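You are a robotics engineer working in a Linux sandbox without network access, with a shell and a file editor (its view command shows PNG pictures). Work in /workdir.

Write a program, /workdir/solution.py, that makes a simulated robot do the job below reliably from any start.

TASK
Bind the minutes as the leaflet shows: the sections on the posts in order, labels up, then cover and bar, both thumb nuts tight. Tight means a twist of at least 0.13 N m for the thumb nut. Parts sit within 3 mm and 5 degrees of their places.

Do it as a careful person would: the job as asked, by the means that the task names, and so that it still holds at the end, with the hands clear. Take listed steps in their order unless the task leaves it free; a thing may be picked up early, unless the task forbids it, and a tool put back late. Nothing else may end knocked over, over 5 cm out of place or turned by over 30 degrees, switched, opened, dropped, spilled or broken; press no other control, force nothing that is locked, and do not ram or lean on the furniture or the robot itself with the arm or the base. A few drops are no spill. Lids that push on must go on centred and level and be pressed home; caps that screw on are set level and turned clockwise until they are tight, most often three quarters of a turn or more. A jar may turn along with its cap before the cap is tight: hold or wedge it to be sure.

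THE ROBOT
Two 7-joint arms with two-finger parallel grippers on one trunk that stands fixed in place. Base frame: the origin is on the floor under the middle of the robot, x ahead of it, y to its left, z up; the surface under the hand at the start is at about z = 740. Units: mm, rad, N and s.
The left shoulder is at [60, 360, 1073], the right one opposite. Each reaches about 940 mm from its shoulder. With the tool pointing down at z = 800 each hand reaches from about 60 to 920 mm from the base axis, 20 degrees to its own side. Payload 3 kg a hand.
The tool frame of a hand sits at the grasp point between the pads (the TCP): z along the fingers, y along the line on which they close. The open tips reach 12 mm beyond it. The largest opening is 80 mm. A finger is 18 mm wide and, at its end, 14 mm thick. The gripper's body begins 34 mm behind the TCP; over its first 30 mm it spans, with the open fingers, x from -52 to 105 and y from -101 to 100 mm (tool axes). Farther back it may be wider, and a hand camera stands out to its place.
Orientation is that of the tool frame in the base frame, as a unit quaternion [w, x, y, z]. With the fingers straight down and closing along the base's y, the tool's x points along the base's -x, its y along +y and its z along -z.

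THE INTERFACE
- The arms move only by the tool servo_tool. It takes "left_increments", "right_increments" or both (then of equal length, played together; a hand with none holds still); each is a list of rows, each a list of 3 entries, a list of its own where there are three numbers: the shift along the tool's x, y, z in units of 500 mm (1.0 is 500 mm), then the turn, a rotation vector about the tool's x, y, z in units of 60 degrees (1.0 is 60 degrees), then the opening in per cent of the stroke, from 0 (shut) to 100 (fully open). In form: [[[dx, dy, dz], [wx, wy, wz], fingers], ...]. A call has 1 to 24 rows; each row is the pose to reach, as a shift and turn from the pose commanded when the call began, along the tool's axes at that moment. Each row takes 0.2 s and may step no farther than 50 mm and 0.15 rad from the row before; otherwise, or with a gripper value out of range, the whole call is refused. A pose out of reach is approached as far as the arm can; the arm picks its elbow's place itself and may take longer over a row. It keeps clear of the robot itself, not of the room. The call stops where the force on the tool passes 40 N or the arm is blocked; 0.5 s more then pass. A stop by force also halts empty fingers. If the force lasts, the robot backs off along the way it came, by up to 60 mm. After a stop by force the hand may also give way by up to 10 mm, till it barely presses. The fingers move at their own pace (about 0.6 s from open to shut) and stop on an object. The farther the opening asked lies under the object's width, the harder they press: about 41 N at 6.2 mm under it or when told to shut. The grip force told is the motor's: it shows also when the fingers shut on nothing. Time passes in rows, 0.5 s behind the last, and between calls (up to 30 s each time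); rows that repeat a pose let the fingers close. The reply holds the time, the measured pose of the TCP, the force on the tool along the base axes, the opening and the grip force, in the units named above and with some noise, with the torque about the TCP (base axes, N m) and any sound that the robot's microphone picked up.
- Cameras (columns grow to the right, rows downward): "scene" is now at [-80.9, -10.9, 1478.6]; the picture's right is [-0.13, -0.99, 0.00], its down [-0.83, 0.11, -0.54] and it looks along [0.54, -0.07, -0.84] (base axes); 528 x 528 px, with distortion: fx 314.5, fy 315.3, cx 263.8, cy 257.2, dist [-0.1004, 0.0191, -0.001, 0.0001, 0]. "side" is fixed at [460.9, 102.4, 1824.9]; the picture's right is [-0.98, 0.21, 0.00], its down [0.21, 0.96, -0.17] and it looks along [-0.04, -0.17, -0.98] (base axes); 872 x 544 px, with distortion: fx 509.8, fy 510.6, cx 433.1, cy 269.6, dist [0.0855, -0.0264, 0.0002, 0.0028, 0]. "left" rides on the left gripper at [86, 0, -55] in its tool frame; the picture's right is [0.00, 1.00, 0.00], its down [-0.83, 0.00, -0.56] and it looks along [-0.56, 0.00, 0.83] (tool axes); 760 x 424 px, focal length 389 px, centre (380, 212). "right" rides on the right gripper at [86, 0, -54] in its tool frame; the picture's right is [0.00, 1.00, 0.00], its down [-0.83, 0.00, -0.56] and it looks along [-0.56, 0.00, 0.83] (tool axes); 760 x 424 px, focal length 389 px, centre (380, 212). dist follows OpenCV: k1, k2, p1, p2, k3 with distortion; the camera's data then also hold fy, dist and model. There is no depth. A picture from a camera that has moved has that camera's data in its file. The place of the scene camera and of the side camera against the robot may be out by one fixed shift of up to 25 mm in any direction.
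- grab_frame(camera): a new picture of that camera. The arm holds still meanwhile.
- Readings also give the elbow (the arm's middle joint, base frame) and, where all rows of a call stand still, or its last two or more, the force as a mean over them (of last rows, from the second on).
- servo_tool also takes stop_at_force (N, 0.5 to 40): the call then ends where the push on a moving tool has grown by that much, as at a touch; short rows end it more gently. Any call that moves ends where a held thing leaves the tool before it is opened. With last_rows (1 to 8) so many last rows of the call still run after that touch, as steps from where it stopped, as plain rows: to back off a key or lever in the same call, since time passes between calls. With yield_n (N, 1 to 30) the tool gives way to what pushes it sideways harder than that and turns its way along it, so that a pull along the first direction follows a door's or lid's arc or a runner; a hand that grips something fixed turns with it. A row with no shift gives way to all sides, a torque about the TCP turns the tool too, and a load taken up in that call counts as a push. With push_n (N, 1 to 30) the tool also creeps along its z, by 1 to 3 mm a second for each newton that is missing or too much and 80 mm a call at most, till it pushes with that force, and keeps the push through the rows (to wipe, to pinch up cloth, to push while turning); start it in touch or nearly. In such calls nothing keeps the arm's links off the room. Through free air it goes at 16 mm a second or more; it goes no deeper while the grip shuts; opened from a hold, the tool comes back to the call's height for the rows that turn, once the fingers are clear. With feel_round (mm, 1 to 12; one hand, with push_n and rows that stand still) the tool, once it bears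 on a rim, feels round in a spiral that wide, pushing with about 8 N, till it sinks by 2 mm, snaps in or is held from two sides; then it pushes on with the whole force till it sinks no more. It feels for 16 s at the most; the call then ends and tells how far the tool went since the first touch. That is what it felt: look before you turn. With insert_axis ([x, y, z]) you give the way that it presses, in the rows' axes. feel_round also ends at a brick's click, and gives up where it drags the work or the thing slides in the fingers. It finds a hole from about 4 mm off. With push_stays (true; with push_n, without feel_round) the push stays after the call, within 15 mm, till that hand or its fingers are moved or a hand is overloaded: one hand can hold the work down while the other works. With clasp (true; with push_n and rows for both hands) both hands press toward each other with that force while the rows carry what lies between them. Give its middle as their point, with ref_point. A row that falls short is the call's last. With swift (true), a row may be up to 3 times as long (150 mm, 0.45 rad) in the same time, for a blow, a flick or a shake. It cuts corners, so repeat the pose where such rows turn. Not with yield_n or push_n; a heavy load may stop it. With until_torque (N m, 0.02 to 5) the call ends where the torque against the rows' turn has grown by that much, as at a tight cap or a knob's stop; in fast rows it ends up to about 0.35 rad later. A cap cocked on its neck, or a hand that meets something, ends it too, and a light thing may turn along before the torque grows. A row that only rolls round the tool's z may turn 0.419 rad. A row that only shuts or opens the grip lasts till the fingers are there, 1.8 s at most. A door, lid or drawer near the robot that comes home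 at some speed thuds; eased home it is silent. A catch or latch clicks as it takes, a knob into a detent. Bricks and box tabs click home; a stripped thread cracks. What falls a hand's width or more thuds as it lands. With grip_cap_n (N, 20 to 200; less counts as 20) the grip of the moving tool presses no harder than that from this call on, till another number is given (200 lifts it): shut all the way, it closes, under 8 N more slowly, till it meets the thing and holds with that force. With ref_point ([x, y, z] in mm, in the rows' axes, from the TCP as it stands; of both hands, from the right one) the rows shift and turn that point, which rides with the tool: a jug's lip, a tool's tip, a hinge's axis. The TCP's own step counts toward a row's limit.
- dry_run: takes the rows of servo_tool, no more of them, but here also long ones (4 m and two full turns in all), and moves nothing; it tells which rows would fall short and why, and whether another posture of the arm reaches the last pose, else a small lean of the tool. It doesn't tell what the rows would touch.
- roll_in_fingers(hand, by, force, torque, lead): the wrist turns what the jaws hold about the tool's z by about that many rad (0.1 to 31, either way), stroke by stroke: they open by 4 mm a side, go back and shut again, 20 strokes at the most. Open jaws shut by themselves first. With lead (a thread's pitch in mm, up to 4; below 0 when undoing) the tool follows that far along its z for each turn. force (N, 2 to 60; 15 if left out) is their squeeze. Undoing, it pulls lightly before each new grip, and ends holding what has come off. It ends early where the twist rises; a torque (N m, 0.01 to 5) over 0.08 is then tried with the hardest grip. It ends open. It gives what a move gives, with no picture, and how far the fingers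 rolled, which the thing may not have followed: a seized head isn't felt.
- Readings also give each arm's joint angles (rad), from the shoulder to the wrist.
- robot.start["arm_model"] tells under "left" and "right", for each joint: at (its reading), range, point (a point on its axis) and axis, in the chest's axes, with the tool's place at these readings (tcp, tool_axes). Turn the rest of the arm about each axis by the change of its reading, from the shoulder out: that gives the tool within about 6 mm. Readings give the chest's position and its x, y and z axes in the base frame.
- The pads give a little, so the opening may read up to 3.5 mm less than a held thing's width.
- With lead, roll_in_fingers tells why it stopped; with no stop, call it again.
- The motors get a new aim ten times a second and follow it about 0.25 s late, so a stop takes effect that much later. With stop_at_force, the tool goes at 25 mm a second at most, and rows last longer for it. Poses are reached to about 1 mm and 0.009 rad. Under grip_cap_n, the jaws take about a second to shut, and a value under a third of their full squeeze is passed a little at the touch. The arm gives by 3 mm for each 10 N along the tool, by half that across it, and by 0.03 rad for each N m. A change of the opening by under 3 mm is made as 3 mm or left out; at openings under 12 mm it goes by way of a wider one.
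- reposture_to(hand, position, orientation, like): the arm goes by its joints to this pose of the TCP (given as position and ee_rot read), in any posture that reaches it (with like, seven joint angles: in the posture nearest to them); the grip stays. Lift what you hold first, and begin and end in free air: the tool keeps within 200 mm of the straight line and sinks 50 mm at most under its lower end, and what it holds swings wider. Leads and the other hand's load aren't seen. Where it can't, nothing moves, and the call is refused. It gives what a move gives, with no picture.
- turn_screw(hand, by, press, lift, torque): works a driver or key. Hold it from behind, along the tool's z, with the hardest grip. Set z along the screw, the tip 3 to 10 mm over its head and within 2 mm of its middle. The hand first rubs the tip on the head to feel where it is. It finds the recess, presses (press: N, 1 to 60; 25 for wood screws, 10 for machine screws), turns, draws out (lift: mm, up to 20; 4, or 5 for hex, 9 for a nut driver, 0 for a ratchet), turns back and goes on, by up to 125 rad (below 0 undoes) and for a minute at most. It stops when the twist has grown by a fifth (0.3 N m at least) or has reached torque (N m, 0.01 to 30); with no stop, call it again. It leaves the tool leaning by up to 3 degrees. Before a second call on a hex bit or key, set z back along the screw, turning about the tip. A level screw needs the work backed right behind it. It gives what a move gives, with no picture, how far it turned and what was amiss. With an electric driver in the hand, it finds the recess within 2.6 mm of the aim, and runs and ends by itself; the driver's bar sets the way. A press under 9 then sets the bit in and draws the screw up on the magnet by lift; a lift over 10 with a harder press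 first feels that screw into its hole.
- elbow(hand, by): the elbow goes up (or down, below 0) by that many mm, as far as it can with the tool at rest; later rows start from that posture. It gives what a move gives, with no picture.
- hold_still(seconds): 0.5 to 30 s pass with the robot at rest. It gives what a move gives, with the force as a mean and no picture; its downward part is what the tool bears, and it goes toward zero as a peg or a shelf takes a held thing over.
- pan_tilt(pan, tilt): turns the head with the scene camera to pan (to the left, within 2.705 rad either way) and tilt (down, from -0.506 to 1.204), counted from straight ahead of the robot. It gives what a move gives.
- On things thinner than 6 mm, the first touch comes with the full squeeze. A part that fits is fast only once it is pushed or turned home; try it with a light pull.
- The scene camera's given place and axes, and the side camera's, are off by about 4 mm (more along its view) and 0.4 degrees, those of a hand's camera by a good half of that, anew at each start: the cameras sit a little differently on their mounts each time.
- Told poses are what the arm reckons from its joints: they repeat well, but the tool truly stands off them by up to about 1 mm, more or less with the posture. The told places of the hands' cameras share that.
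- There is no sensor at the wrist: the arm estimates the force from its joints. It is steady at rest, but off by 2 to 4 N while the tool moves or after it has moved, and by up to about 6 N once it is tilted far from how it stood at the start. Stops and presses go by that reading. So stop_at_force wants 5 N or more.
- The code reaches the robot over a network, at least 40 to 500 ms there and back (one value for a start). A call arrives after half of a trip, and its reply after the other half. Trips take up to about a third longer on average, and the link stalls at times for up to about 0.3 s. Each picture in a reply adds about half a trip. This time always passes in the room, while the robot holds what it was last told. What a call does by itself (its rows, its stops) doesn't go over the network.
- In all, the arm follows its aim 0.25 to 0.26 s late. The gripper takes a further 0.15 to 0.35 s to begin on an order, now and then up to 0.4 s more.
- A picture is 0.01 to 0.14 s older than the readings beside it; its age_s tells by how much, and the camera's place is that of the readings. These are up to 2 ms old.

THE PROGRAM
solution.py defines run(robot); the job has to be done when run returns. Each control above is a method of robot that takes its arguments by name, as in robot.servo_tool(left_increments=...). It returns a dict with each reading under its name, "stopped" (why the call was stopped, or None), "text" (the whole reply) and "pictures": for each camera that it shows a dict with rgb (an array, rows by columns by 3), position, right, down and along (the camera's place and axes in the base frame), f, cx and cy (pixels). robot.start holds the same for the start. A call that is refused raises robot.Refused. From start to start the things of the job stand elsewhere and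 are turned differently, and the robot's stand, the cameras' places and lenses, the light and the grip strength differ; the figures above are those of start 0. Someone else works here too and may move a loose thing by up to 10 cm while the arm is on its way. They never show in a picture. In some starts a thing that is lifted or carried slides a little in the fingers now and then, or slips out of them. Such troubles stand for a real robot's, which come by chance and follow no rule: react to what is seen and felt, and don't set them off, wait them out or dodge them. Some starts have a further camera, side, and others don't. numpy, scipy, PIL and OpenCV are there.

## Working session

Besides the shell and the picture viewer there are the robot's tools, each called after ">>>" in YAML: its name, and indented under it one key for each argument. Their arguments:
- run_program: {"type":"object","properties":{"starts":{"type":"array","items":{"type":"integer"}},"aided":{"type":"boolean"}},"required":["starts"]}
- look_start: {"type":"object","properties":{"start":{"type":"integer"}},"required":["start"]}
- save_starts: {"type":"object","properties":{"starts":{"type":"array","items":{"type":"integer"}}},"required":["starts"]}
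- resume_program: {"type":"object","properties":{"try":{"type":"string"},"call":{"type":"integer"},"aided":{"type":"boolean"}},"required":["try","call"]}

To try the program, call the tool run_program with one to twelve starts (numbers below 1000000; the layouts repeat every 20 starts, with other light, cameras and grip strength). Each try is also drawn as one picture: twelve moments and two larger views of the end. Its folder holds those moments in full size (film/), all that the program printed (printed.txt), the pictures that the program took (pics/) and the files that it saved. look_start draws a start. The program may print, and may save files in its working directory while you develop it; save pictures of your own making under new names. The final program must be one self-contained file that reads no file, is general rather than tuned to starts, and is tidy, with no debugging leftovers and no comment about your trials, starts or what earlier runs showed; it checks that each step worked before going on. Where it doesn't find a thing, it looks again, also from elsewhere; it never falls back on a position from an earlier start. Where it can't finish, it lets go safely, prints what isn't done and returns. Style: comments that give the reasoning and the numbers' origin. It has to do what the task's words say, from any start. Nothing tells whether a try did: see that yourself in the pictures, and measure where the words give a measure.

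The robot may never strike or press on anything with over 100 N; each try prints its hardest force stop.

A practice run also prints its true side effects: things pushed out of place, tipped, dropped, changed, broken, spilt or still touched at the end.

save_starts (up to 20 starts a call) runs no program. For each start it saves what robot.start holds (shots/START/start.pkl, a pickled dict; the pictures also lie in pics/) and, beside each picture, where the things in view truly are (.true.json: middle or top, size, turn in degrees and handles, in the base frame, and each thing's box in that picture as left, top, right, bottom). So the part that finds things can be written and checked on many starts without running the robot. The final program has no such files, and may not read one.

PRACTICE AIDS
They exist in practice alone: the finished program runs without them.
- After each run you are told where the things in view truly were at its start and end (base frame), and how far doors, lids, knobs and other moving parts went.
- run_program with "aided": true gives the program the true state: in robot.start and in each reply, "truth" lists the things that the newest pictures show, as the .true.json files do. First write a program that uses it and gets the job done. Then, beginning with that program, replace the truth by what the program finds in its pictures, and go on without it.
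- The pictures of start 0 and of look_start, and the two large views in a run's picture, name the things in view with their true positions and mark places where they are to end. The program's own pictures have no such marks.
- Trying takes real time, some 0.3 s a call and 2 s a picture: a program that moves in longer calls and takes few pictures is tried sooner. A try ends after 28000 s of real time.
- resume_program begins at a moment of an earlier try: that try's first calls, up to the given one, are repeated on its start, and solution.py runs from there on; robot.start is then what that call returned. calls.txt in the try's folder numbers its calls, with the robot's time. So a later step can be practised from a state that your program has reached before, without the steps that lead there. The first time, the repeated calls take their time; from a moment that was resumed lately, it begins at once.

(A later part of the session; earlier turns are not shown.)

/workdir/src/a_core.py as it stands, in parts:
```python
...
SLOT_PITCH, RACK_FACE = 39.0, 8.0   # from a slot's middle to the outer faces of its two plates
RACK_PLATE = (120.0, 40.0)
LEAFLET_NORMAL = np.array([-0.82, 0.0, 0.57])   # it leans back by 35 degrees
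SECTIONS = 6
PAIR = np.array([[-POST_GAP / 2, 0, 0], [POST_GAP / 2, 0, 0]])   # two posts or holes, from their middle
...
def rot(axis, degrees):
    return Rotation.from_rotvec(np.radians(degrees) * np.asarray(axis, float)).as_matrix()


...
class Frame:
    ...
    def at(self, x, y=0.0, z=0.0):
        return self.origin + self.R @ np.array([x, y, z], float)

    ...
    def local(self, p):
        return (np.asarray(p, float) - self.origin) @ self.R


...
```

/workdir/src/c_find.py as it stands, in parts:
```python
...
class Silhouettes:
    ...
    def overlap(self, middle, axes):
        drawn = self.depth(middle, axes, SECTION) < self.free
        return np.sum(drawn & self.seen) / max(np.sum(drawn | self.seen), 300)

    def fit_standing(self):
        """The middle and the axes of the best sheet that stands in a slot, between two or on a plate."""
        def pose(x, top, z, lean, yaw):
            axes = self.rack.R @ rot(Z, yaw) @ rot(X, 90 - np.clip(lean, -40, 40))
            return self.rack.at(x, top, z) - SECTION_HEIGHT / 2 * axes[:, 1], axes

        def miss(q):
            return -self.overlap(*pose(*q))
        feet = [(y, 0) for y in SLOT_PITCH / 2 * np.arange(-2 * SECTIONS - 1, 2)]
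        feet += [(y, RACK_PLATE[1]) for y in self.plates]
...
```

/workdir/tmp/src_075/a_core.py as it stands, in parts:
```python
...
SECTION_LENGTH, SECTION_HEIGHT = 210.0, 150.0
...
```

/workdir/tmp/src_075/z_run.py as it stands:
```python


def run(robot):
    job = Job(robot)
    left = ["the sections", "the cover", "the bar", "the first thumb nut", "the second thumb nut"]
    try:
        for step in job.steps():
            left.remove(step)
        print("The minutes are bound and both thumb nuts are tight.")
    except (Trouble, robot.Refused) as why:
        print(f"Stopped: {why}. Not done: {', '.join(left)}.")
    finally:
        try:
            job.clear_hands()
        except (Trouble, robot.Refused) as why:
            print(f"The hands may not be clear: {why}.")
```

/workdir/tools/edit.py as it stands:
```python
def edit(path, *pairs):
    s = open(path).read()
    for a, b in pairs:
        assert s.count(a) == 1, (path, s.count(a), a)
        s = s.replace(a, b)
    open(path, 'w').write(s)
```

```bash
cd /workdir && cat src/e_fallen.py src/f_sheets.py
```

```text
class Swing:
    """Poses in which one pad of the open hand turns a sheet up about its other long edge. `rim` is
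    a point under the edge that rises, `out` points there in the sheet's plane, and `gap` is the
    free height under it."""

    def __init__(self, rim, out, normal, gap):
        self.rim, self.out, self.side = rim, out, np.cross(out, normal)
        up = unit(Z - self.side[2] * self.side)
        self.outward = np.cross(up, self.side)
        x = -self.side * np.sign(self.side[0])
        self.R = np.column_stack([x, np.cross(x, up), -up])
        # Half of the gap is for the leaning fingertip's own thickness, half for its depth under the rim.
        lean = np.interp(gap, (1, 14, 30, 40, 110), (2, 30, 30, 50, 72))
        self.leans, self.depths = (lean, max(lean, 35)), (min(gap / 2, 15), 15)
        # From this rise on, the shutting finger's 40 mm bring the sheet in line with the hand.
        self.last = max(90 - self.leans[1] - np.degrees(40 / SECTION_HEIGHT + np.arcsin(out @ up)), 1.0)

    def pose(self, rise, squeeze=0.0):
        """Friction has to carry the rim till the pad is a ramp under it; so long it is squeezed."""
        lean = rot(self.side, -np.interp(rise, (5, 22), self.leans))
        depth, out, R = np.interp(rise, (15, 30), self.depths), rot(self.side, rise) @ self.out, lean @ self.R
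        rim = self.rim + SECTION_HEIGHT * (out - self.out) + SECTION_T * np.sin(np.radians(rise)) * self.outward
        return rim - squeeze * (rise < 20) * out + (depth - FINGER_TIP) * R[:, 2] - 40 * lean @ self.outward, R


class Taking(Bench):
    """Getting hold of a sheet by its top edge: in the rack, or where it has fallen."""

    def shift_binder(self, away):
        """The back lies loose. Two fingertips push it by its posts till these stand `away` from
        the rack, or as near to that as the bar's rests allow. Returns whether they had to."""
        for pushes in range(3):
            P, hand, way = self.posts, self.left, self.rack.R @ Y
            distance = min(away - self.rack.local(P.origin)[1], (self.rests.origin - P.origin) @ way - 48)
            if abs(distance) < 20:
                return pushes > 0
            side = np.sign(distance)
            low, touch = self.stack - POST_H + FINGER_TIP + 12, side * (FINGER[0] / 2 + POST_R)
            hand.asked = POST_GAP - FINGER[1]
            hand.travel(P.at(0, -touch - 8 * side, low), P.R @ ACROSS, P.origin[2] + 45)
            hand.go(P.origin + (distance - touch) * way + low * Z, self.rack.R @ ACROSS, step=8.0)
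            self.posts = Frame(hand.p + touch * way - low * Z, self.rack.yaw)
            hand.follow([(hand.p - 8 * side * way, hand.R), (hand.p - 8 * side * way + 80 * Z, hand.R)])
            hand.asked = 80.0
            self.measure_posts(8.0)
        raise Trouble("the binder does not slide")

    def pinch(self, at, upright, opening=22.0):
        """Comes down over a sheet's edge with the TCP to the frame `at`, and shuts the fingers.
        A sheet that leans is first pushed till the TCP is at `upright`. Open by 22 mm, the fingers
        fit between the neighbours."""
        hand = self.right
        hand.asked = opening
        hand.travel(at.at(0, 0, 44), at.R @ DOWN, self.floor + CARRY)
        if not hand.go(at.origin, step=15.0, settle=1, stop_at_force=15):
            if np.linalg.norm(upright - at.origin) > 3:
                hand.go(upright, step=5.0, settle=1, stop_at_force=6)
            if hand.grip(SECTION_T):
                return True
        hand.release(opening)
        hand.lift(50)
        return False

    def beside_tab(self, colour):
        """The x on a sheet's top edge nearest to its middle where the fingers clear the tab."""
        tab, clear = self.slots[colour][1], (TAB_WIDTH + FINGER[0]) / 2 + 6
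        return 0.0 if tab is None or abs(tab) > clear else tab - np.sign(tab or 1) * clear

    def see_edge(self, colour, guess):
        """The frame on a standing sheet's top edge, seen from straight above, or None."""
        self.right.asked = 80.0
        for x, reach_x, reach_y in ((-100, 0, 10), (-60, 110, 14)):
            view = self.look_from(self.right, guess.at(x, 0, 255), guess.at(5), guess.R @ Y, self.floor + CARRY)
            seen, score = find_edge(view, guess, reach_x, reach_y, colour == "navy")
            print("edge", guess.local(seen.origin).round(1), round(score, 2))  # DBG
            if score > 0.4:
                return seen
        return None

    def take_from_slot(self, colour):
        """Returns the grip, or None. A grip is the TCP's x along the top edge and its depth under it."""
        edge, x = self.see_edge(colour, self.slots[colour][0]), self.beside_tab(colour)
        if edge is None:
            return None
        at = Frame(edge.at(x, 0, -SHEET_GRIP), edge.yaw)
        return (x, SHEET_GRIP) if self.pinch(at, at.origin) else None

    # ------------------------------------------------------------ after a slip

    def standing(self, but):
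        """Where the other sheets stand in the rack, along its y."""
        return [self.rack.local(edge.origin)[1] for colour, (edge, _) in self.slots.items() if colour != but]

    def survey_rack(self):
        """Between its neighbours a sheet shows little, so the right camera looks in from three places."""
        rack = self.rack
        self.park(self.left)
        self.right.asked = 80.0
        views = [self.look_from(self.right, rack.at(-40, y, 420), rack.at(0, y / 4 - 85), rack.R @ Y, HIGH)
                 for y in (50, -115, -280)]
        self.park(self.right)
        return views

    def find_sheet(self, colour):
        """The middle of a loose sheet's upper face, its axes, and whether its label shows. The rim in
        the left camera's views gives any pose to about a mm, unless the rack hides much of it."""
        rack, foot, views, seen, poses = self.rack, self.leaflet_foot(), self.survey_rack(), [], []
        self.left.asked = 80.0
        for eye, y, right in (((0, 300, 260), 80, X), ((-60, 200, 430), 90, Y), ((-60, 20, 430), -40, Y),
                              ((0, 110, 330), -170, X), ((-60, -50, 450), -170, Y)):
            views.append(self.look_from(self.left, rack.at(*eye), rack.at(0, y), rack.R @ right,
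                                        self.floor + 260, settle=2))
            rim = sheet_rim(views[-1], colour, foot)
            seen += [(views[-1], rim)] * (len(rim) > 50)
            if len(views) >= 6 and len(seen) >= 2:
                middle, axes, share = fit_sheet(*zip(*seen), size_of(colour))
                print("sheet", len(seen), rack.local(middle), axes[:, 0], axes[:, 2], round(share, 2))  # DBG
                if middle[2] - abs(axes[2, 1]) * SECTION_HEIGHT / 2 > self.floor - 15:
                    poses = [(middle, axes, np.mean([shows_label(view, middle, axes) for view, _ in seen]) > 0.3)]
                    if share > 0.7:
                        break
        shapes = Silhouettes(views, [sheet_mask(view, colour, foot) for view in views], rack, self.standing(colour))
        poses.append((*shapes.fit_standing(), True))
        overlaps = [shapes.overlap(middle, axes) for middle, axes, _ in poses]
        print("in rack", rack.local(poses[-1][0]), poses[-1][1][:, 1], np.round(overlaps, 2))  # DBG
        if max(overlaps) < 0.3:
            raise Trouble(f"the {colour} sheet is not in sight")
        return poses[np.argmax(overlaps)]

    def take_leaning(self, colour, foot, up, yaw):
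        """Takes a sheet that stands in or by the rack. Where it leans on another, only its tab is free."""
        height = size_of(colour)[1]
        foot[2] = self.floor if foot[2] < self.floor + 20 else foot[2]
        edge = Frame(foot + height * up, yaw)
        self.park(self.left)
        if any(abs(self.rack.local(edge.origin)[1] - y) < 24 for y in self.standing(colour)):
            x, depth = self.slots[colour][1], -TAB_HEIGHT - 3
            at = Frame(edge.at(x, 0, -depth), yaw)
            return (x, depth) if self.pinch(at, at.origin, 40.0) else None
        edge, x = self.see_edge(colour, edge) or edge, self.beside_tab(colour)
        strip = (FINGER_TIP + SHEET_GRIP) / 2       # the fingers straddle the middle of what they reach over
        at = Frame(edge.at(x) - strip * up + (strip - SHEET_GRIP) * Z, edge.yaw)
        upright = edge.at(x) - height * up + (height - SHEET_GRIP) * Z
        return (x, SHEET_GRIP) if self.pinch(at, upright) else None

    def drag(self, middle, axes, goal, aside=0.0):
        """Two fingertips press on a sheet, `aside` from its middle, and take that middle to the frame
        `goal`, unless it is about there. Returns whether they had to."""
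        sheet, normal = Frame(middle, yaw_of(axes)), axes[:, 2]
        x, y, _ = goal.local(sheet.origin)
        print("off", np.round([x, y, sheet.yaw - goal.yaw], 1))  # DBG
        if abs(x) < 20 and abs(y) < 10 and abs(sheet.yaw - goal.yaw) < 12:
            return False
        hand, across, height = self.left, ACROSS, self.floor + CARRY_LOW
        if self.rack.local(middle)[1] < 0:                      # over the rack, the right arm reaches better
            self.park(self.left)
            hand, across, height = self.right, rot(Z, 180) @ ACROSS, self.floor + CARRY
        clear = 10 + 60 * abs(normal[0]) + FINGER[0] / 2 * abs(normal[1] / normal[2])
        hand.asked = 80.0
        hand.travel(sheet.at(aside, 0, FINGER_TIP + clear), sheet.R @ across, height)
        hand.lift(-15 - clear, step=4.0, stop_at_force=5)
        hand.go(np.r_[goal.at(aside)[:2], hand.p[2]], goal.R @ across, step=5.0, turn=0.05,
                push_n=6, stop_at_force=15)
        hand.sync()
        hand.lift(70)
        return True

    def tip_up(self, swing, push):
        """One pad pushes a lying sheet, by `push` at most, till its other edge is stopped. Then it
        turns the sheet up, the fingers shut, and the hand rises till the sheet hangs from it.
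        Returns whether it holds the sheet."""
        hand, outward, (start, R) = self.right, swing.outward, swing.pose(0)
        self.park(self.left)
        hand.asked = 80.0
        hand.travel(start + 130 * Z, self.rack.R @ DOWN, self.floor + CARRY)
        hand.tilt_to(hand.p, R)
        hand.travel(start + 8 * outward - (swing.depths[0] + 10) * R[:, 2], R, hand.p[2], settle=2)
        hand.go(start + 8 * outward - Z, step=3.0, settle=2, stop_at_force=15)
        print("down", hand.p_now - start, hand.force, swing.leans, swing.depths)  # DBG
        over = max(hand.p_now[2] - start[2], 0.0) * Z           # off what the fingertip has met
        hand.go(start + 8 * outward + over, settle=2)
        for _ in range(3):                                      # a stop short of the rim is no touch
            stopped = hand.go(start - push * outward + over, step=2.0, stop_at_force=8)
            print("touch", stopped and stopped[:30], hand.p_now - start, hand.force)  # DBG
            if not stopped or (hand.p_now - start) @ outward < 2:
                break
        swing.rim = swing.rim + over + ((hand.p_now - start) @ outward) * outward
        rises = [rise for rise in (0, 0, 0, 2, 5, 10, 15, 22) if rise < swing.last] + [swing.last]
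        hand.follow([swing.pose(rise, 1.2) for rise in rises], step=3.0, turn=0.03)
        if not hand.grip(SECTION_T):
            hand.release(80.0)
        print("tipped", hand.opening, hand.force)  # DBG
        hand.go(hand.p + 20 * outward + 70 * Z, step=15.0)
        hand.go(np.r_[(hand.p + 40 * outward)[:2], max(swing.rim[2] + 180, self.floor + CARRY_LOW)])
        hand.go(hand.p, self.rack.R @ DOWN)
        if outward[1] > 0:                                      # out of the left hand's way
            hand.travel(self.rack.at(0, 25, CARRY), hand.R, self.floor + CARRY)
        return hand.holding

    def take_from_stack(self, colour, middle, axes, label_up):
        """Returns the grip on a sheet that lies on the stack, or None after a step toward it. Its
        foot needs a stop, the posts if its label is up, else the rack, and its top edge has to overhang."""
        P, height, out = self.posts, size_of(colour)[1], axes[:, 1] * (-1 if label_up else 1)
        goal = Frame(P.at(0, -POST_R - 3 - height / 2 if label_up else RACK_FACE - NEAR + height / 2), P.yaw)
        if self.drag(middle, axes, goal) or self.shift_binder(ROOM if label_up else NEAR):
            return None
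        # The stack's known height tells the rim's better than the pictures do.
        x, foot = self.beside_tab(colour), middle - height / 2 * out
        rim = middle + height / 2 * out - thickness_of(colour) * axes[:, 2] + x * axes[:, 0]
        rise = self.stack * (1 if label_up else height / (-HOLE_TO_EDGE - P.local(foot)[1]))
        rim[2], gap = self.floor + rise, rise if label_up else rise - self.stack
        square = rot(Z, P.yaw - yaw_of(axes))       # as the push against the stop will turn it
        swing = Swing(rim, square @ out, square @ axes[:, 2], min(gap, 30.0))
        return (x, SHEET_GRIP) if self.tip_up(swing, 40.0) else None

    def take_from_top(self, colour, middle, axes):
        """The same for a sheet that lies on the rack's plates, or on the standing sheets."""
        half, x = size_of(colour)[1] / 2, self.beside_tab(colour)
        rim = middle + axes @ [x, half, -thickness_of(colour)]
        face, aside = RACK_FACE, 0.0
        if middle[2] > self.floor + 100:            # pressed over the tabs under it, it passes the next one
            under = [tab for edge, tab in self.slots.values()
                     if tab is not None and abs((edge.origin - middle) @ axes[:, 1]) < half]
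            face, aside = max(self.standing(colour)), np.median(under or [0.0])
        if self.drag(middle, axes, Frame(self.rack.at(0, face + 28 - half), self.rack.yaw), aside):
            return None
        swing = Swing(rim, axes[:, 1], axes[:, 2], rim[2] - self.floor)
        return (x, SHEET_GRIP) if self.tip_up(swing, 0.0) else None

    def take_fallen(self, colour, middle, axes, label_up):
        """Returns the grip on a fallen sheet, or None after a step toward it."""
        half, up = size_of(colour)[1] / 2, axes[:, 1] * np.sign(axes[2, 1])
        foot, front = middle - half * up, middle + half * axes[:, 1] - thickness_of(colour) * axes[:, 2]
        if axes[2, 2] < 0.6 and self.rack.local(foot)[1] < 45:
            return self.take_leaning(colour, foot, up, yaw_of(axes))
        if self.posts.local(front)[1] > 10 - HOLE_TO_EDGE and front[2] > self.floor + self.stack - 4:
            return self.take_from_stack(colour, middle, axes, label_up)
        if axes[2, 2] < 0.85 and self.rack.local(foot)[1] >= 45:
            self.shift_binder(HOLE_TO_EDGE + 22)    # it leans like a ladder; the back pushes its foot in
            return None
        return self.take_from_top(colour, middle, axes)


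class Threading(Taking):
    """Threading the sheets on the posts."""

    def carry(self, colour, grip):
        """Lifts the held sheet over what stands in its way, no higher, and brings it to the binder."""
        P, hand, extra = self.posts, self.right, SHEET_GRIP - grip[1]       # held by its tab, it hangs lower
        far = max(self.standing(colour), default=-np.inf) + 30 - self.rack.local(hand.p)[1]
        hand.lift_to(self.floor + (CARRY if far > 0 else CARRY_LOW) + extra, step=25.0)
        past = [(hand.p + self.rack.R @ [0, far, 0], hand.R)] if far > 0 else []
        hand.follow(past + [(P.at(grip[0], -150, CARRY_LOW - POST_H + extra), P.R @ DOWN)])

    def see_holes(self, view, mouth, axes, thickness, reach):
        """The middle between the held sheet's holes, on its underside, and the sheet's turn."""
        top = mouth + thickness * axes[:, 2]
        found = [find_hole(view, top + axes @ p, reach, axes=axes) for p in PAIR]
        middle, turn = fit_pair(view, np.array([pixel for pixel, _ in found]), top, axes)
        score = min(score for _, score in found)
        print("holes", self.posts.local(middle - thickness * axes[:, 2]).round(1), (middle - top).round(1), round(turn, 2), round(score, 2), self.right.force)  # DBG
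        if score < 0.4 or np.linalg.norm(middle - top) > 2 * reach:
            return None, 0.0
        return middle - thickness * axes[:, 2], turn

    def hook(self, grip, thickness):
        """Sets the holes of the held sheet on the tips, guided by the left camera."""
        P, hand = self.posts, self.right
        axes = P.R @ rot(X, -HOOK_TILT)             # of the sheet: along the spine, to it, its normal
        R = P.R @ rot(X, 90 - HOOK_TILT) @ DOWN
        lever = axes @ [grip[0], grip[1] - HOLE_TO_EDGE, thickness / 2]     # from the holes to the hand
        hand.tilt_to(P.at(0, -45, 65) + lever, R)
        # At the first stop the tips still show beside the sheet, in case the binder has moved.
        stops = [(-8, 20), (1, 4)]
        for k in range(5):
            aim = P.at(0, *stops[0])
            hand.go(aim + lever, R, step=15.0, settle=3)
            view = self.left.look()
            mouth, turn = self.see_holes(view, aim, axes, thickness, 5.0 if k else 14.0)
            if mouth is None:
                return False
            level = rot(axes[:, 2], -turn if abs(turn) > 0.3 else 0.0)
            lever, R = level @ (hand.p - mouth), level @ R
            if len(stops) == 1 and abs(P.local(mouth)[0]) < 1.0 and abs(turn) < 0.6:
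                break
            if len(stops) == 2 and self.see_posts(view, 2.0):
                P, stops = self.posts, stops[1:]
            elif len(stops) == 2 and k:
                return False
        # Down till the rim rests on the tips, then toward the hand till it drops over them.
        hand.follow([(P.at(0, 1, -4.4) + lever, R), (P.at(0, -3.1, -5.4) + lever, R)], step=1.5, settle=1)
        mouth, _ = self.see_holes(self.left.look(), P.at(0, -1.8, -2.9), axes, thickness, 3.0)
        # Seated, the tips stand about 3 mm into the holes; with no tip under it the sheet is at 6.
        return mouth is not None and 0.5 < (P.origin - mouth) @ axes[:, 2] < 5.3

    def lower(self, back):
        """Opens the fingers and lets the sheet's far edge down on the lower one. The sheet turns on
        the tips till it is flat enough to slide down the posts; then the finger is drawn away.
        `back` is for an edge that ends up farther from the posts than a threaded sheet's."""
        P, hand = self.posts, self.right
        hand.open_slowly()
        x = P.local(hand.p)[0]

        def pose(y, z):
            # The edge rests 15 mm from the fingertip. The hand steepens as it sinks, to stay off the board.
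            R = P.R @ rot(X, 90 - np.interp(z, (-27, 11, 40), (55, 46, 38))) @ DOWN
            return P.at(x, y - back, z) + R @ [0, 41, 3], R
        last = self.stack - POST_H + 23             # the finger's corner hangs 20 mm under that point
        way = [pose(-np.interp(z, (-27, 11, 21, 40), (139.5, 137.5, 136.5, 131)), z)
               for z in np.linspace(40, last, 8)]
        hand.follow(way + [pose(-160, last)], step=4.0, turn=0.03)
        hand.follow([(hand.p + 70 * Z, hand.R), (np.r_[P.at(x, -330)[:2], self.floor + CARRY], P.R @ DOWN)])

    def press_down(self, height):
        """Two fingertips between the posts push down a sheet that has caught on them."""
        P, hand = self.posts, self.left
        hand.asked = 30.0
        hand.travel(P.at(0, 0, FINGER_TIP + 10), P.R @ ACROSS, P.origin[2] + 45)
        hand.go(P.at(0, 0, FINGER_TIP + height - POST_H + 1), step=5.0, stop_at_force=8)
        hand.go(P.at(0, 0, 60))
        hand.asked = 80.0

    def is_threaded(self, colour):
        """Whether the sheet lies flat on the stack, if need be after a light press."""
        height = self.stack + thickness_of(colour)
        for attempt in range(2):
            if attempt:
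                self.press_down(height)
            try:
                view = self.measure_posts(7.0)
            except Trouble:                     # the sheet may lie over their tips
                return False
            if lies_flat(view, Frame(self.posts.at(0, 0, height - POST_H), self.posts.yaw), colour):
                return True
        return False

    def thread(self, colour, grip):
        """Takes the held sheet to the posts and threads it. Returns whether it lies on them."""
        hand = self.right
        for _ in range(3):
            self.carry(colour, grip)
            if self.hook(grip, thickness_of(colour)):
                self.lower(TAB_HEIGHT * (grip[1] < 0))
                self.tops = [self.tops[0], colour]
                return self.is_threaded(colour)
            print("HOOK FAILED")  # DBG
            hand.lift(45, step=12.0)
            hand.go(hand.p + self.posts.R @ [0, -30, 40])
            self.measure_posts()
        # It hangs badly, or upside down: it is laid on the stack, to be taken anew.
        P, R = self.posts, self.posts.R @ rot(X, 45) @ DOWN
        foot = P.at(grip[0], -20, self.stack - POST_H + 10)
        hand.go(foot - (size_of(colour)[1] - grip[1]) * R[:, 2], R, step=12.0, stop_at_force=10)
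        self.lower(28.0)
        return False

    def get_ready(self):
        self.shift_binder(ROOM)
        self.measure_posts()

    def mend(self, colour):
        """One step with a sheet that is not where it should be. Returns whether it is on the posts."""
        self.right.release(max(self.right.opening, 22.0))
        middle, axes, label_up = self.find_sheet(colour)
        print("label up", label_up)  # DBG
        self.left.travel(*self.watch_pose(), self.floor + 260, settle=3)
        self.see_posts(self.left.look(), 12.0)
        top = self.stack + thickness_of(colour) - POST_H
        threaded = self.posts.at(0, size_of(colour)[1] / 2 - HOLE_TO_EDGE, top)
        if label_up and np.linalg.norm(middle - threaded) < 4 and axes[2, 2] > 0.999:
            return True
        grip = self.take_fallen(colour, middle, axes, label_up)
        if grip is None:
            return False
        self.get_ready()
        return self.thread(colour, grip)

    def fetch(self, colour):
        """Takes a sheet from its slot. Returns whether it is on the posts."""
        self.get_ready()
        grip = self.take_from_slot(colour)
        return grip is not None and self.thread(colour, grip)

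    def bind(self, colour):
        """A fallen sheet may take three or four steps to get back in hand, and may slip again."""
        for attempt in [self.fetch] + 11 * [self.mend]:
            with suppress(Dropped):
                if attempt(colour):
                    self.tops, self.stack = [colour], self.stack + thickness_of(colour)
                    del self.slots[colour]
                    return
        raise Trouble(f"the {colour} sheet did not go on the posts")

    def push_home(self):
        """Two fingertips push the filled binder by its spine, back to where it lay."""
        P, hand, way = self.posts, self.left, self.home.R @ Y
        distance, touch = self.home.local(P.origin)[1], POST_TO_SPINE - 2 + FINGER[0] / 2
        if distance > 10:
            hand.travel(P.at(0, touch + 10, -16), P.R @ ACROSS, P.origin[2] + 45)
            hand.go(P.origin + (touch - distance) * way - 16 * Z, self.home.R @ ACROSS, step=8.0)
            self.posts = Frame(hand.p - touch * way + 16 * Z, self.home.yaw)
            hand.follow([(hand.p + 8 * way, hand.R), (hand.p + 8 * way + 80 * Z, hand.R)])
        self.measure_posts(8.0)
```

```bash
cd /workdir && cat src/g_nuts.py src/z_run.py; cat tools/x9.py tools/x6.py tools/dev.py
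```

```text
class Job(Threading):
    """The bar and the nuts, and the whole job in its order."""

    def set_down(self, spot):
        """Puts what the left hand holds down, with the TCP at `spot`."""
        hand = self.left
        hand.travel(spot + 12 * Z, hand.R, self.floor + LOW)
        hand.lift(-11.5, step=4.0, settle=1, stop_at_force=10)
        hand.release(hand.opening + 16)
        hand.lift(40)

    def sink_on_posts(self, touch):
        """Lowers the held part by 4.6 mm from `touch`, where it meets the tips' level. If it bears
        on a tip instead, it feels round for the hole. Returns whether it is on."""
        hand = self.left
        hand.go(touch + 3 * Z, step=8.0, settle=2, stop_at_force=12)
        hand.go(touch - 4.6 * Z, step=1.0, settle=1, stop_at_force=12)
        print("sunk", hand.p_now - touch, hand.force)  # DBG
        if hand.p_now[2] > touch[2] - 2:
            hand.play([(hand.p, hand.R)] * 2, push_n=8, feel_round=4)
            hand.sync()
            print("felt", hand.p_now - touch, hand.reply["text"][-300:])  # DBG
        return hand.p_now[2] < touch[2] - 2

    # ------------------------------------------------------------ bar

    def see_pair(self, view, guess, find, reach):
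        """The frame between two holes or tips that lie level at the height of `guess`, or None."""
        found = [find(view, point, reach) for point in guess.points(PAIR)]
        a, b = view.on_plane(np.array([pixel for pixel, _ in found]), guess.origin)
        print("pair", guess.local((a + b) / 2).round(1), round(np.linalg.norm(b - a), 1), [round(s, 2) for _, s in found])  # DBG
        if min(score for _, score in found) < 0.4 or abs(np.linalg.norm(b - a) - POST_GAP) > 1.5:
            return None
        return between(a, b)

    def see_bar(self):
        """The middle of the bar's top and its axes, or None. Unless it lies level at the expected
        height, a second picture from beside it tells each hole's height."""
        guess = self.bar
        views = [self.look_close(guess.origin, guess.R @ DOWN)]
        level = self.see_pair(views[0], guess, find_hole, 5.0)
        if level is not None:
            return level.origin, level.R
        views.append(self.look_close(guess.at(0, 50, 20), guess.R @ DOWN))
        a, b = (triangulate(views, [find_hole(view, hole, 10.0)[0] for view in views])
                for hole in guess.points(PAIR))
        print("sloped", self.posts.local([a, b]).round(1), np.linalg.norm(b - a).round(1))  # DBG
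        if abs(np.linalg.norm(b - a) - POST_GAP) > 2:
            return None
        along, across = unit(b - a), unit(np.cross(Z, b - a))
        return (a + b) / 2, np.column_stack([along, across, np.cross(along, across)])

    def draw_out(self, middle, axes, y):
        """Where a finger has no room beside the bar, two fingertips press on it and draw it to `y`
        from the posts. The arm gives by 2 mm, which makes 7 N."""
        P, hand = self.posts, self.left
        press = middle + 3 * np.sign(y) * axes[:, 1] + (FINGER_TIP - 2) * Z
        hand.asked = 80.0
        hand.travel(press + 10 * Z, axes @ ACROSS, self.floor + LOW)
        hand.go(press, step=3.0, settle=1, stop_at_force=25)
        hand.go(np.r_[P.at(0, y)[:2], hand.p[2]], P.R @ ACROSS, step=5.0, turn=0.05, stop_at_force=25)
        hand.lift(70)

    def pick_bar(self, middle, axes):
        """Takes the bar between its holes. Returns the TCP's place in the bar's frame, or None."""
        hand, R = self.left, axes @ DOWN
        ground = self.floor + self.stack * (middle[2] > self.floor + self.stack)
        points = self.obstacles(ground, self.nuts)
        grips = [middle + axes @ [x, 0, 4.5] for x in (0, -12, 12, -24, 24)]
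        grips = [np.r_[p[:2], max(p[2], ground + FINGER_TIP + 1.2)] for p in grips]
        p = max(grips, key=lambda p: min(room(points, p, R), 4.0))
        print("bar grip", (p - middle) @ axes, room(points, p, R))  # DBG
        if room(points, p, R) < 0:
            self.draw_out(middle, axes, 80.0 if ground == self.floor else -50.0)
            return None
        hand.travel(p + 15 * Z, R, hand.p[2] - 25)
        hand.go(p, step=8.0, settle=3, stop_at_force=10)
        if not hand.grip(BAR[1]):
            hand.release(BAR[1] + 14)
            return None
        grip = (hand.p_now - middle) @ axes * [1, 0, 1]         # the closing fingers centre the bar
        hand.lift_to(self.floor + LOW, step=15.0)
        return grip

    def lay_bar(self):
        hand = self.left
        for attempt in range(10):
            if attempt:
                self.find_bar()
                self.measure_posts()
            close = self.look_close(self.posts.origin, self.posts.R @ DOWN)
            self.posts = P = self.see_pair(close, self.posts, find_tip, 3.0) or self.posts
            with suppress(Dropped):                     # a bar that slips out may fall on to the posts
                hand.asked = BAR[1] + 14
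                seen = self.see_bar()
                grip = seen and self.pick_bar(*seen)
                if grip is None:
                    continue
                touch = P.at(*grip) + BAR_T * Z
                hand.travel(touch + 20 * Z, P.R @ DOWN, self.floor + LOW)
                if not self.sink_on_posts(touch):
                    self.set_down(self.rests.at(*grip))
                    continue
                hand.release(BAR[1] + 16)
                hand.lift(50)
            hand.asked = 80.0
            if self.bar_is_on():
                self.bar = None
                return
        raise Trouble("the bar did not go on the posts")

    def bar_is_on(self):
        view = self.measure_posts()
        top = Frame(self.posts.at(0, 0, self.stack + BAR_T - POST_H), self.posts.yaw)
        return any(shows_strip(view, mask, top) for mask in metal_masks(view))

    # ------------------------------------------------------------ nuts

    def free_spot(self, others):
        """A place on the board beyond the bar's rests, away from the other nut."""
        spots = [self.rests.at(x, y, -BAR_TOP) for y in (100, 150) for x in (0, -65, 65)]
        return next(spot for spot in spots if all(np.linalg.norm(spot - top) > 60 for top in others))

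    def right_nut(self, aslant, guess, others):
        """Turns a nut that lies on its top or its side by 73 degrees, collar downward; it falls on by
        itself to its side or its foot. The leans are the most that keep the camera and the body off the
        board. Where the leaning hand has no room, it carries the nut out. Returns whether it had to."""
        hand, hold, leans = self.left, np.array([3.0, 0.0, 10.0]), {-25: 48, 48: -25, 0: 0}
        above = self.look_from(hand, guess + 180 * Z, guess, self.home.R @ X, self.floor + LOW, settle=3)
        grounds = self.floor + np.array([self.stack] if self.is_over_binder(guess) else [0, -BOARD_T])
        overlap, ground, middle, collar = fit_tumbled_nut([above, aslant], guess, grounds)
        if overlap < 0.7 or collar[2] < -0.5:
            return False
        if collar[2] > 0.5:
            turns = [(yaw, lean, 9 * (lean == 0)) for yaw in YAWS for lean in (-25, 0)]
        else:
            toward = between(middle, middle + collar).yaw - self.home.yaw
            turns = [(toward + half_turns * 180, lean, 9 * (lean == 0))
                     for half_turns in range(-2, 2) for lean in (48 if half_turns % 2 else -25, 0)]
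        turns = [turn for turn in turns if YAWS[0] - 10 <= turn[0] <= YAWS[-1] + 10]
        lean, p, R = self.roomiest(middle, hold, ground, others, turns)
        print("righting", lean, round(yaw_of(-R)), self.posts.local(middle))  # DBG
        hand.travel(p + 25 * Z, R, self.floor + LOW + 40)
        hand.go(p, step=5.0, settle=2, stop_at_force=10)
        if hand.grip(2 * NUT_R):
            hand.follow([(hand.p + 80 * Z, R), (hand.p + 80 * Z, self.home.R @ ACROSS)], step=15.0)
            spot = self.free_spot(others) + (NUT_R + 1.5) * Z
            _, p, R = self.roomiest(spot, hold, self.floor, others,
                                    [(yaw, leans[lean], 0.02 * abs(yaw + 135)) for yaw in YAWS])
            hand.travel(p + 25 * Z, R, hand.p[2])
            hand.go(p, step=5.0, settle=2, stop_at_force=10)
        hand.release(2 * NUT_R + 16)
        hand.follow([(hand.p + 80 * Z, R), (hand.p + 80 * Z, self.home.R @ ACROSS)])
        return True

    def pick_nut(self, guess):
        """Takes a loose nut. Returns the way from its top to the TCP, or None."""
        hand, others = self.left, [other for other in self.nuts if other is not guess]
        turns = [(yaw, lean, 0.25 * abs(lean) + 0.01 * abs(yaw))
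                 for yaw, lean in product(YAWS, (0, -8, 8, -15, 15))]
        _, _, R = self.roomiest(guess + NUT_GRIP * Z, np.zeros(3), guess[2] - NUT_H, others, turns)
        hand.asked = 2 * NUT_R + 16
        view = self.look_close(guess, R)
        top = self.see_nut(view, guess)
        turned = (top is None or self.tumbled) and self.right_nut(view, guess, others)
        if turned or top is None:
            return None
        hand.travel(top + 20 * Z, R, hand.p[2])
        hand.go(top + NUT_GRIP * Z, step=8.0, settle=3, stop_at_force=10)
        if not hand.grip(2 * NUT_R):
            hand.release(2 * NUT_R + 16)
            return None
        grip = hand.p_now - top
        grip -= R[:, 1] * (grip @ R[:, 1])              # the closing fingers centre the nut
        print("nut grip", hand.opening, grip, hand.reply["left_grasp_force"])  # DBG
        self.nuts = others
        hand.lift_to(self.floor + LOW, step=15.0)
        return grip

    def put_nut_aside(self, grip):
        top = self.free_spot(self.nuts) + NUT_H * Z
        self.set_down(top + grip)
        self.nuts.append(top)

    def clear_nuts(self):
        """Moves nuts out of the back's way and from beside the bar's middle."""
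        for _ in range(8):
            in_way = [top for top, (x, y, _) in zip(self.nuts, self.rests.local(self.nuts))
                      if (abs(x) < 135 and y < 0) or np.hypot(x, y) < 55]
            if not in_way:
                return
            try:
                grip = self.pick_nut(in_way[0])
                if grip is not None:
                    self.put_nut_aside(grip)
                    continue
            except Dropped:
                print("DROPPED")  # DBG
                self.tumbled = True
            self.find_nuts()
        raise Trouble("a thumb nut could not be moved out of the way")

    def set_nut(self, end):
        """Sets a nut on one post, where it sinks by 4.5 mm to the thread's start. Returns that tip."""
        hand = self.left
        for attempt in range(10):
            if attempt and any(self.nut_on):            # that nut hides its tip
                self.see_set_nut(1 - end)
            elif attempt:
                self.measure_posts()
            if attempt or not self.nuts:
                self.find_nuts()
            try:
                grip = self.pick_nut(self.nuts[0])
                if grip is None:
                    continue
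                tip = self.posts.points(PAIR)[end]
                view = self.look_close(tip, hand.R)
                pixel, score = find_tip(view, tip, 4.0)
                print("tip", view.on_plane(pixel, tip) - tip, round(score, 2))  # DBG
                tip = view.on_plane(pixel, tip)
                if score > 0.4 and not hand.go(tip + grip + (NUT_H + 12) * Z):
                    if self.sink_on_posts(tip + grip + NUT_H * Z):
                        hand.release(2 * NUT_R + 14)
                        self.nut_on[end] = True
                        return tip
                self.put_nut_aside(grip)
            except Dropped:
                print("DROPPED")  # DBG
                self.tumbled = True
        raise Trouble("a thumb nut did not go on its post")

    def stroke(self, axis):
        """One clockwise stroke of 240 degrees about `axis`. So long a stroke keeps the loose binder
        from creeping away. Returns whether the nut was between the fingers."""
        hand = self.left

        def roll(*yaws):
            return hand.follow([(hand.p, self.home.R @ rot(Z, yaw) @ DOWN) for yaw in yaws], turn=0.4)
        if roll(-70, 50):
            return False
        # At 32 N the pads slip on the knurl at about 0.27 N m: well tight, and safe for the thread.
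        hand.fingers(0.0, grip_cap_n=32)
        if abs(hand.opening - 2 * NUT_R) > 4 or hand.go(axis) or roll(-70, -190):
            return False
        gripped = abs(hand.opening - 2 * NUT_R) < 4
        hand.fingers(2 * NUT_R + 14)
        return gripped

    def is_tight(self):
        """Single readings of the twist are too rough, so the robot's own test tries the nut."""
        hand = self.left
        hand.go(hand.p, self.home.R @ ACROSS, turn=0.4)
        hand.read(self.robot.roll_in_fingers(hand="left", by=1.0, force=20, torque=TIGHT + 0.04, lead=0.8))
        hand.sync()
        print("tight", hand.reply["stopped"], [l for l in hand.reply["text"].split("\n") if "rolled" in l])  # DBG
        return "rose to the torque" in (hand.reply["stopped"] or "")

    def screw_down(self, end, tip):
        """The thread takes six and a half turns, or ten strokes; from then on the nut is tried."""
        hand, strokes = self.left, 0
        above = (self.stack + BAR_T + NUT_H + 4.5 - POST_H) * Z     # the pads hold the nut all the way down
        hand.go(tip + above, self.home.R @ ACROSS, step=5.0)
        for _ in range(20):
            if self.stroke(tip + above):
                strokes += 1
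                if strokes >= 10 and self.is_tight():
                    self.leave_nut()
                    return
            else:
                hand.release(2 * NUT_R + 24)
                self.leave_nut()
                tip = self.see_set_nut(end)
                hand.asked = 2 * NUT_R + 14
                hand.travel(tip + above, self.home.R @ ACROSS, self.floor + LOW, step=15.0)
        raise Trouble("a thumb nut did not get tight")

    def leave_nut(self):
        hand = self.left
        hand.follow([(hand.p + 50 * Z, hand.R), (hand.p + 50 * Z, self.home.R @ ACROSS)], grip_cap_n=200)

    def see_set_nut(self, end):
        """Finds the binder anew, then the nut on one of its posts. Returns that post's tip."""
        self.find_binder()
        tip = self.posts.points(PAIR)[end]
        top = tip + 6 * Z                               # halfway between a loose nut's top and a tight one's
        view = self.look_from(self.left, top + 150 * Z, top, self.posts.R @ Y, self.floor + 200, settle=3)
        seen, score = fit_nut(view, top, 12.0)
        if score < 0.25:
            raise Trouble("a thumb nut is not on its post")
        self.posts = Frame(self.posts.origin + seen - top, self.posts.yaw)
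        return tip + seen - top

    # ------------------------------------------------------------ all of it

    def prepare(self):
        self.left.fingers(80.0)
        for _ in range(3):
            self.find_binder()
            if self.calibrate():
                break
        else:
            raise Trouble("the posts could not be measured")
        self.home = self.posts
        order = self.read_order()
        print(order)  # DBG
        self.find_bar()
        self.rests = self.bar
        self.find_nuts()
        self.clear_nuts()
        self.read_rack()
        self.measure_posts()
        return order

    def steps(self):
        """Does the job, and yields the name of each step when it is done."""
        for colour in self.prepare():
            print("---", colour)  # DBG
            self.bind(colour)
        yield "the sections"
        self.bind("navy")
        self.park(self.right)
        self.push_home()
        yield "the cover"
        self.lay_bar()
        yield "the bar"
        for end, name in enumerate(("the first thumb nut", "the second thumb nut")):
            self.screw_down(end, self.set_nut(end))
            yield name

    def clear_hands(self):
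        """Sets down what is still held where the hand is, opens, and moves both hands away."""
        for hand in (self.left, self.right):
            if hand.holding:
                with suppress(Dropped):
                    hand.lift_to(self.floor + FINGER_TIP, step=10.0, stop_at_force=6)
            hand.release(hand.opening + 16)
            self.park(hand)


def run(robot):
    job = Job(robot)
    undone = ["the sections", "the cover", "the bar", "the first thumb nut", "the second thumb nut"]
    try:
        for step in job.steps():
            undone.remove(step)
        print("The minutes are bound and both thumb nuts are tight.")
    except Exception as why:        # whatever stops the job, the hands have to let go and clear
        print(f"Stopped: {why}. Not done: {', '.join(undone)}.")
    try:
        job.clear_hands()
    except (Trouble, robot.Refused) as why:
        print(f"The hands may not be clear: {why}.")
def run(robot):
    robot = Logged(robot); job = Job(robot)
    rng = np.random.default_rng(int(np.sum(robot.start['pictures']['left']['rgb'].astype(np.int64))) % 2**31)
    hand = job.right; play = hand.play; st = dict(s=None); lines = []
    def play2(poses, openings=None, **o):
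        if st['s'] is not None and hand.holding:
            for n, (p, R) in enumerate(poses):
                tilt = np.degrees(angle_between(R, job.rack.R @ DOWN)); _, y, z = job.rack.local(p)
                if (y + tilt if y > st['y0'] + 12 else st['y0'] + z - 326) > st['s']:
                    lines.append(f"\n{st['c']} y{y:.0f} z{z:.0f} t{tilt:.0f}"); st['s'] = None
                    m = min(len(poses), n + 4); hand.holding = False
                    play(poses[:m], [0.] * n + [20.] * (m - n))
                    save(job, f'drop_{robot.n + 1}'); lines.append(f'@{robot.n}')
                    raise Dropped
        return play(poses, openings, **o)
    hand.play = play2
    fs = job.find_sheet
    def find_sheet(colour):
        m, A, up = fs(colour); l = job.rack.local(m)
        lines.append(f"{'U' if up else 'D'}({l[1]:.0f},{l[2]:.0f},{np.degrees(np.arctan2(-A[1, 2], A[2, 2])):.0f})")
        return m, A, up
    job.find_sheet = find_sheet
    try:
        for i, colour in enumerate(job.prepare() + ['navy']):
            st['y0'] = y0 = job.rack.local(job.slots[colour][0].origin)[1]
            st['c'] = job.colour = colour
            u = rng.uniform(); st['s'] = rng.uniform(y0 - 130, y0 - 10) if u < .2 and i != 2 and i < 4 else rng.uniform(y0 + 12, 30) if u < .65 else rng.uniform(30, 195)
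            job.bind(colour); lines.append('ok')
    except Exception as e:
        lines.append(f'FAILED {robot.n} ' + traceback.format_exc()[-100:])
    save(job, 'end')
    finish(robot, 1); builtins.print(' '.join(lines), ''.join(_out).count('HOOK FAILED'), 'hook fails', ''.join(_out).count('blocked'), 'blocked')
def run(robot):
    robot = Logged(robot); job = Job(robot); mend = job.mend; notes = []
    def mend2(colour):
        if not any(colour in n for n in notes[-1:]): save(job, f'drop_{robot.n + 1}')
        notes.append(f'{colour}@{robot.n}'); return mend(colour)
    job.mend = mend2
    try:
        for s in job.steps(): print('STEP', s, robot.n)
        end = 'DONE'
    except Exception as e:
        end = f'FAILED at call {robot.n} ' + traceback.format_exc()[-300:]
    print(end)
    try: save(job, 'end')
    except Exception as e: builtins.print(e)
    try: job.clear_hands()
    except Exception as e: print('clear', repr(e))
    robot.dump(); text = ''.join(_out)
    open('out.txt', 'w').write(text); builtins.print(end, notes, 'slips', text.count('left the tool'), 'hookfails', text.count('HOOK FAILED'))


import pickle, traceback
def save(job, tag):
    d = {k: v for k, v in job.__dict__.items() if k not in ('robot', 'left', 'right') and not callable(v)}
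    enc = lambda v: ('F', v.origin, v.yaw) if isinstance(v, Frame) else {k: enc(x) for k, x in v.items()} if isinstance(v, dict) else tuple(enc(x) for x in v) if isinstance(v, tuple) else v
    d = enc(d); d['arms'] = [(a.p, a.R, a.asked, a.mount) for a in (job.left, job.right)]
    pickle.dump(d, open(tag + '.pkl', 'wb'))
    print('saved', tag, 'clock', job.robot.hold_still(seconds=0.5)['clock'])
def restore(robot, path):
    job = Job(robot); d = pickle.load(open(path, 'rb'))
    dec = lambda v: (Frame(v[1], v[2]) if len(v) == 3 and isinstance(v[0], str) and v[0] == 'F' else tuple(dec(x) for x in v)) if isinstance(v, tuple) else {k: dec(x) for k, x in v.items()} if isinstance(v, dict) else v
    for a, s in zip((job.left, job.right), d.pop('arms')): a.p, a.R, a.asked, a.mount = s
    job.__dict__.update(dec(d))
    if hasattr(job, 'top'): job.tops = [job.top]
    return job
def T(arm, name):
    return [(t['centre'], t.get('yaw'), t.get('tilt'), t.get('foot_top_z')) for t in arm.reply.get('truth', []) if name in t['name']]
np.set_printoptions(precision=2, suppress=True, linewidth=200)
class Logged:
    def __init__(s, robot): s._r = robot; s.log = []; s.start = robot.start; s.Refused = robot.Refused; s.n = 0
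    def __getattr__(s, name):
        f = getattr(s._r, name)
        def g(**kw):
            r = f(**kw); s.n += 1
            fr = traceback.extract_stack()[:-1]
            where = [x.name for x in fr if x.name not in ('play', 'follow', 'go', 'travel', 'run', 'do', '<module>', 'lift', 'fingers', 'look')][-2:]
            s.log.append(dict(n=s.n, name=name, where=where, kw={k: v for k, v in kw.items() if 'incr' not in k}, reply={k: v for k, v in r.items() if k not in ('pictures',)}))
            if r.get('stopped') or 'sound' in r.get('text', '') or 'heard' in r.get('text', ''): print('!!', s.n, where[-1], str(r.get('stopped'))[:90], [l for l in r['text'].split('\n') if 'sound' in l or 'heard' in l])
            return r
        return g
    def dump(s): pickle.dump(s.log, open('log.pkl', 'wb'))
import builtins
_out = []
def print(*a, end='\n'): _out.append(' '.join(str(x) for x in a) + end)
def restore_any(robot):
    import glob
    best = None
    for f in glob.glob('/workdir/runs/*/end.pkl') + glob.glob('/workdir/runs/*/drop_*.pkl'):
        a = pickle.load(open(f, 'rb'))['arms']
        e = np.linalg.norm(a[0][0] - robot.start['left_position']) + np.linalg.norm(a[1][0] - robot.start['right_position'])
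        if best is None or e < best[0]: best = e, f
    print('state', best)
    return restore(robot, best[1])
def finish(robot, tail=900):
    robot.dump(); open('out.txt', 'w').write(''.join(_out)); builtins.print(''.join(_out)[-tail:])
def true_sheet(job, colour, reply=None):
    reply = reply or job.robot.log[-1]['reply']
    t = [x for x in reply.get('truth', []) if (colour if colour != 'navy' else 'cover') in x['name']]
    return t[0] if t else None
```

```bash
cd /workdir && cat tools/t36.py && python - <<'E'
import sys; sys.path.insert(0,'tools')
from edit import edit
edit('src/c_find.py',
("""        def pose(x, top, z, lean, yaw):
            axes = self.rack.R @ rot(Z, yaw) @ rot(X, 90 - np.clip(lean, -40, 40))
            return self.rack.at(x, top, z) - SECTION_HEIGHT / 2 * axes[:, 1], axes

        def miss(q):
            return -self.overlap(*pose(*q))
""","""        def pose(x, y, z, lean, yaw):
            \"\"\"Counted from the top edge, since that is what shows best.\"\"\"
            axes = self.rack.R @ rot(Z, yaw) @ rot(X, 90 - np.clip(lean, -36, 36))
            return self.rack.at(x, y, z) - SECTION_HEIGHT / 2 * axes[:, 1], axes

        def miss(q):
            middle, axes = pose(*q)
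            _, y, z = self.rack.local(middle - SECTION_HEIGHT / 2 * axes[:, 1])
            return -self.overlap(middle, axes) * (y < BY_RACK and -3 < z < RACK_PLATE[1] + 5)
"""))
edit('src/a_core.py',
("""RACK_PLATE = (120.0, 40.0)
""","""RACK_PLATE = (120.0, 40.0)
BY_RACK = 45.0                      # a sheet whose foot is this near to the first slot can lean on the rack
"""))
edit('src/e_fallen.py',
("self.rack.local(foot)[1] < 45:","self.rack.local(foot)[1] < BY_RACK:"),
("self.rack.local(foot)[1] >= 45:","self.rack.local(foot)[1] >= BY_RACK:"))
E
./mk.sh x9 && echo BUILT; ls runs | tail -30
```

```text
# re-evaluates find_sheet offline on recorded aided runs
from al import *
import time,builtins,re
_p=builtins.print
for d in sorted(sum((glob.glob('/workdir/runs/'+a+'*') for a in sys.argv[1:]),[])):
    if not os.path.exists(f'{d}/log.pkl'): continue
    sts=sorted(glob.glob(f'{d}/drop_*.pkl'))
    if not sts: continue
    G=grabs(d); groups=[]; last=-9
    for i,(e,f) in enumerate(G):
        if 'seek_in_rack' in e['where'] or 'find_sheet' in e['where'] or 'survey_rack' in e['where']:
            if i!=last+1 or (f.endswith('right.png') and G[last][1].endswith('left.png')): groups.append([])
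            groups[-1].append((e,f)); last=i
    for g in groups[:int(os.environ.get('N',3))]:
        num=[(int(re.findall(r'drop_(\d+)',s)[0]),s) for s in sts if re.findall(r'drop_(\d+)',s)]
        s=max([x for x in num if x[0]<=g[0][0]['n']],default=min(num))[1]
        st=pickle.load(open(s,'rb')); col=st.get('colour') or [c for c in ('orange','purple','blue','green','yellow','red','navy') if c in st['slots']][0]
        rack=Frame(*st['rack'][1:]); home=Frame(*st['home'][1:]); foot=Frame(home.at(140,0,-50),home.yaw)
        others=[rack.local(v[0][1])[1] for c,v in st['slots'].items() if c!=col]
        views=[lp(f,st['arms'][0][3] if f.endswith('left.png') else np.zeros(6)) for e,f in g]
        t0=time.time(); S=Silhouettes(views,[sheet_mask(v,col,foot) for v in views],rack,others); m,A=S.fit_standing(); dt=time.time()-t0
        seen=[(v,r) for v,r in ((v,sheet_rim(v,col,foot)) for v,(e,f) in zip(views,g) if f.endswith('left.png')) if len(r)>50]
        free=''
        if len(seen)>=2:
            m2,A2,sh=fit_sheet(*zip(*seen),size_of(col)); free=f'free {rack.local(m2).round()} sh{sh:.2f} o{S.overlap(m2,A2):.2f}'
        t=truth(g[0][0],col if col!='navy' else 'cover')
        _p(d[-3:],g[0][0]['n'],col[:3],len(views),rack.local(m).round(),np.degrees(np.arcsin(A[1,1])).round(),'o%.2f'%S.overlap(m,A),free,'T',*[(rack.local(x['centre']).round(),x.get('tilt')) for x in t],'%.0fs'%dt)
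BUILT
064_start300
065_start300
066_start300
067_start315
068_start315
069_start315
070_start315
071_start315
072_start315
073_start315
074_start315
075_start315
076_start400
076_start401
076_start402
076_start403
076_start404
076_start405
076_start406
076_start407
076_start408
076_start409
076_start410
076_start411
077_start401
077_start406
077_start409
077_start410
077_start412
077_start415
```

```bash
cd /workdir/tools && N=2 timeout 550 python t36.py 077 076 2>&1 | tail -30
```

```text
401 55 ora 5 [ -1. -72.  74.] 0.0 o0.63 free [  2. -54.  75.] sh0.41 o0.50 T 1s
401 75 ora 5 [  1. -72.  73.] 1.0 o0.64 free [  2. -54.  75.] sh0.41 o0.51 T 1s
404 135 gre 5 [ -15. -116.   77.] 2.0 o0.74 free [ -16. -116.   73.] sh0.54 o0.75 T 1s
409 73 ora 3 [   0. -297.   61.] -35.0 o0.00 free [ 17. 207.   8.] sh0.90 o0.98 T 0s
409 88 ora 3 [23. 87. 59.] 34.0 o0.17 free [ 16. 149.   9.] sh0.88 o0.96 T 1s
410 113 pur 3 [  5.  85. 106.] 33.0 o0.10 free [ 10. 202.  14.] sh0.88 o0.81 T 1s
410 127 pur 3 [ 6. 86. 93.] 33.0 o0.08 free [ 12. 212.  14.] sh0.89 o0.80 T 1s
401 56 ora 3 [10. 86. 58.] 34.0 o0.67  T (array([  5., 129.,   5.]), 178) 1s
401 71 ora 3 [10. 54. 58.] 34.0 o0.61  T (array([ 4., 94.,  5.]), 178) 1s
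406 55 ora 3 [ 13. -79.  72.] 0.0 o0.75  T (array([ 12., -77.,  81.]), 90) 1s
406 103 pur 3 [ 8. 88. 58.] 36.0 o0.66  T (array([  0., 145.,  11.]), 175) 1s
409 56 ora 8 [  1. -44. 106.] 1.0 o0.78 free [ -6. -99. 107.] sh0.44 o0.38 T (array([  1., -42., 121.]), 90) 2s
409 88 ora 3 [-26.  84. 105.] 31.0 o0.38  T (array([-40., 228.,   7.]), 180) 1s
410 56 ora 3 [11. 88. 62.] 35.0 o0.65  T (array([  3., 149.,   6.]), 178) 1s
410 71 ora 3 [10. 86. 86.] 33.0 o0.52  T (array([  7., 182.,   6.]), 180) 1s
412 67 ora 3 [11. 86. 96.] 33.0 o0.53  T (array([  7., 173.,   6.]), 180) 1s
412 82 ora 3 [13. 61. 58.] 36.0 o0.65  T (array([ 6., 96.,  5.]), 178) 1s
415 44 ora 3 [ 24.  89. 104.] 36.0 o0.39  T (array([ 12., 230.,   6.]), 180) 1s
415 70 ora 3 [ 24.  87. 105.] 34.0 o0.41  T (array([ 16., 230.,   6.]), 180) 1s
```

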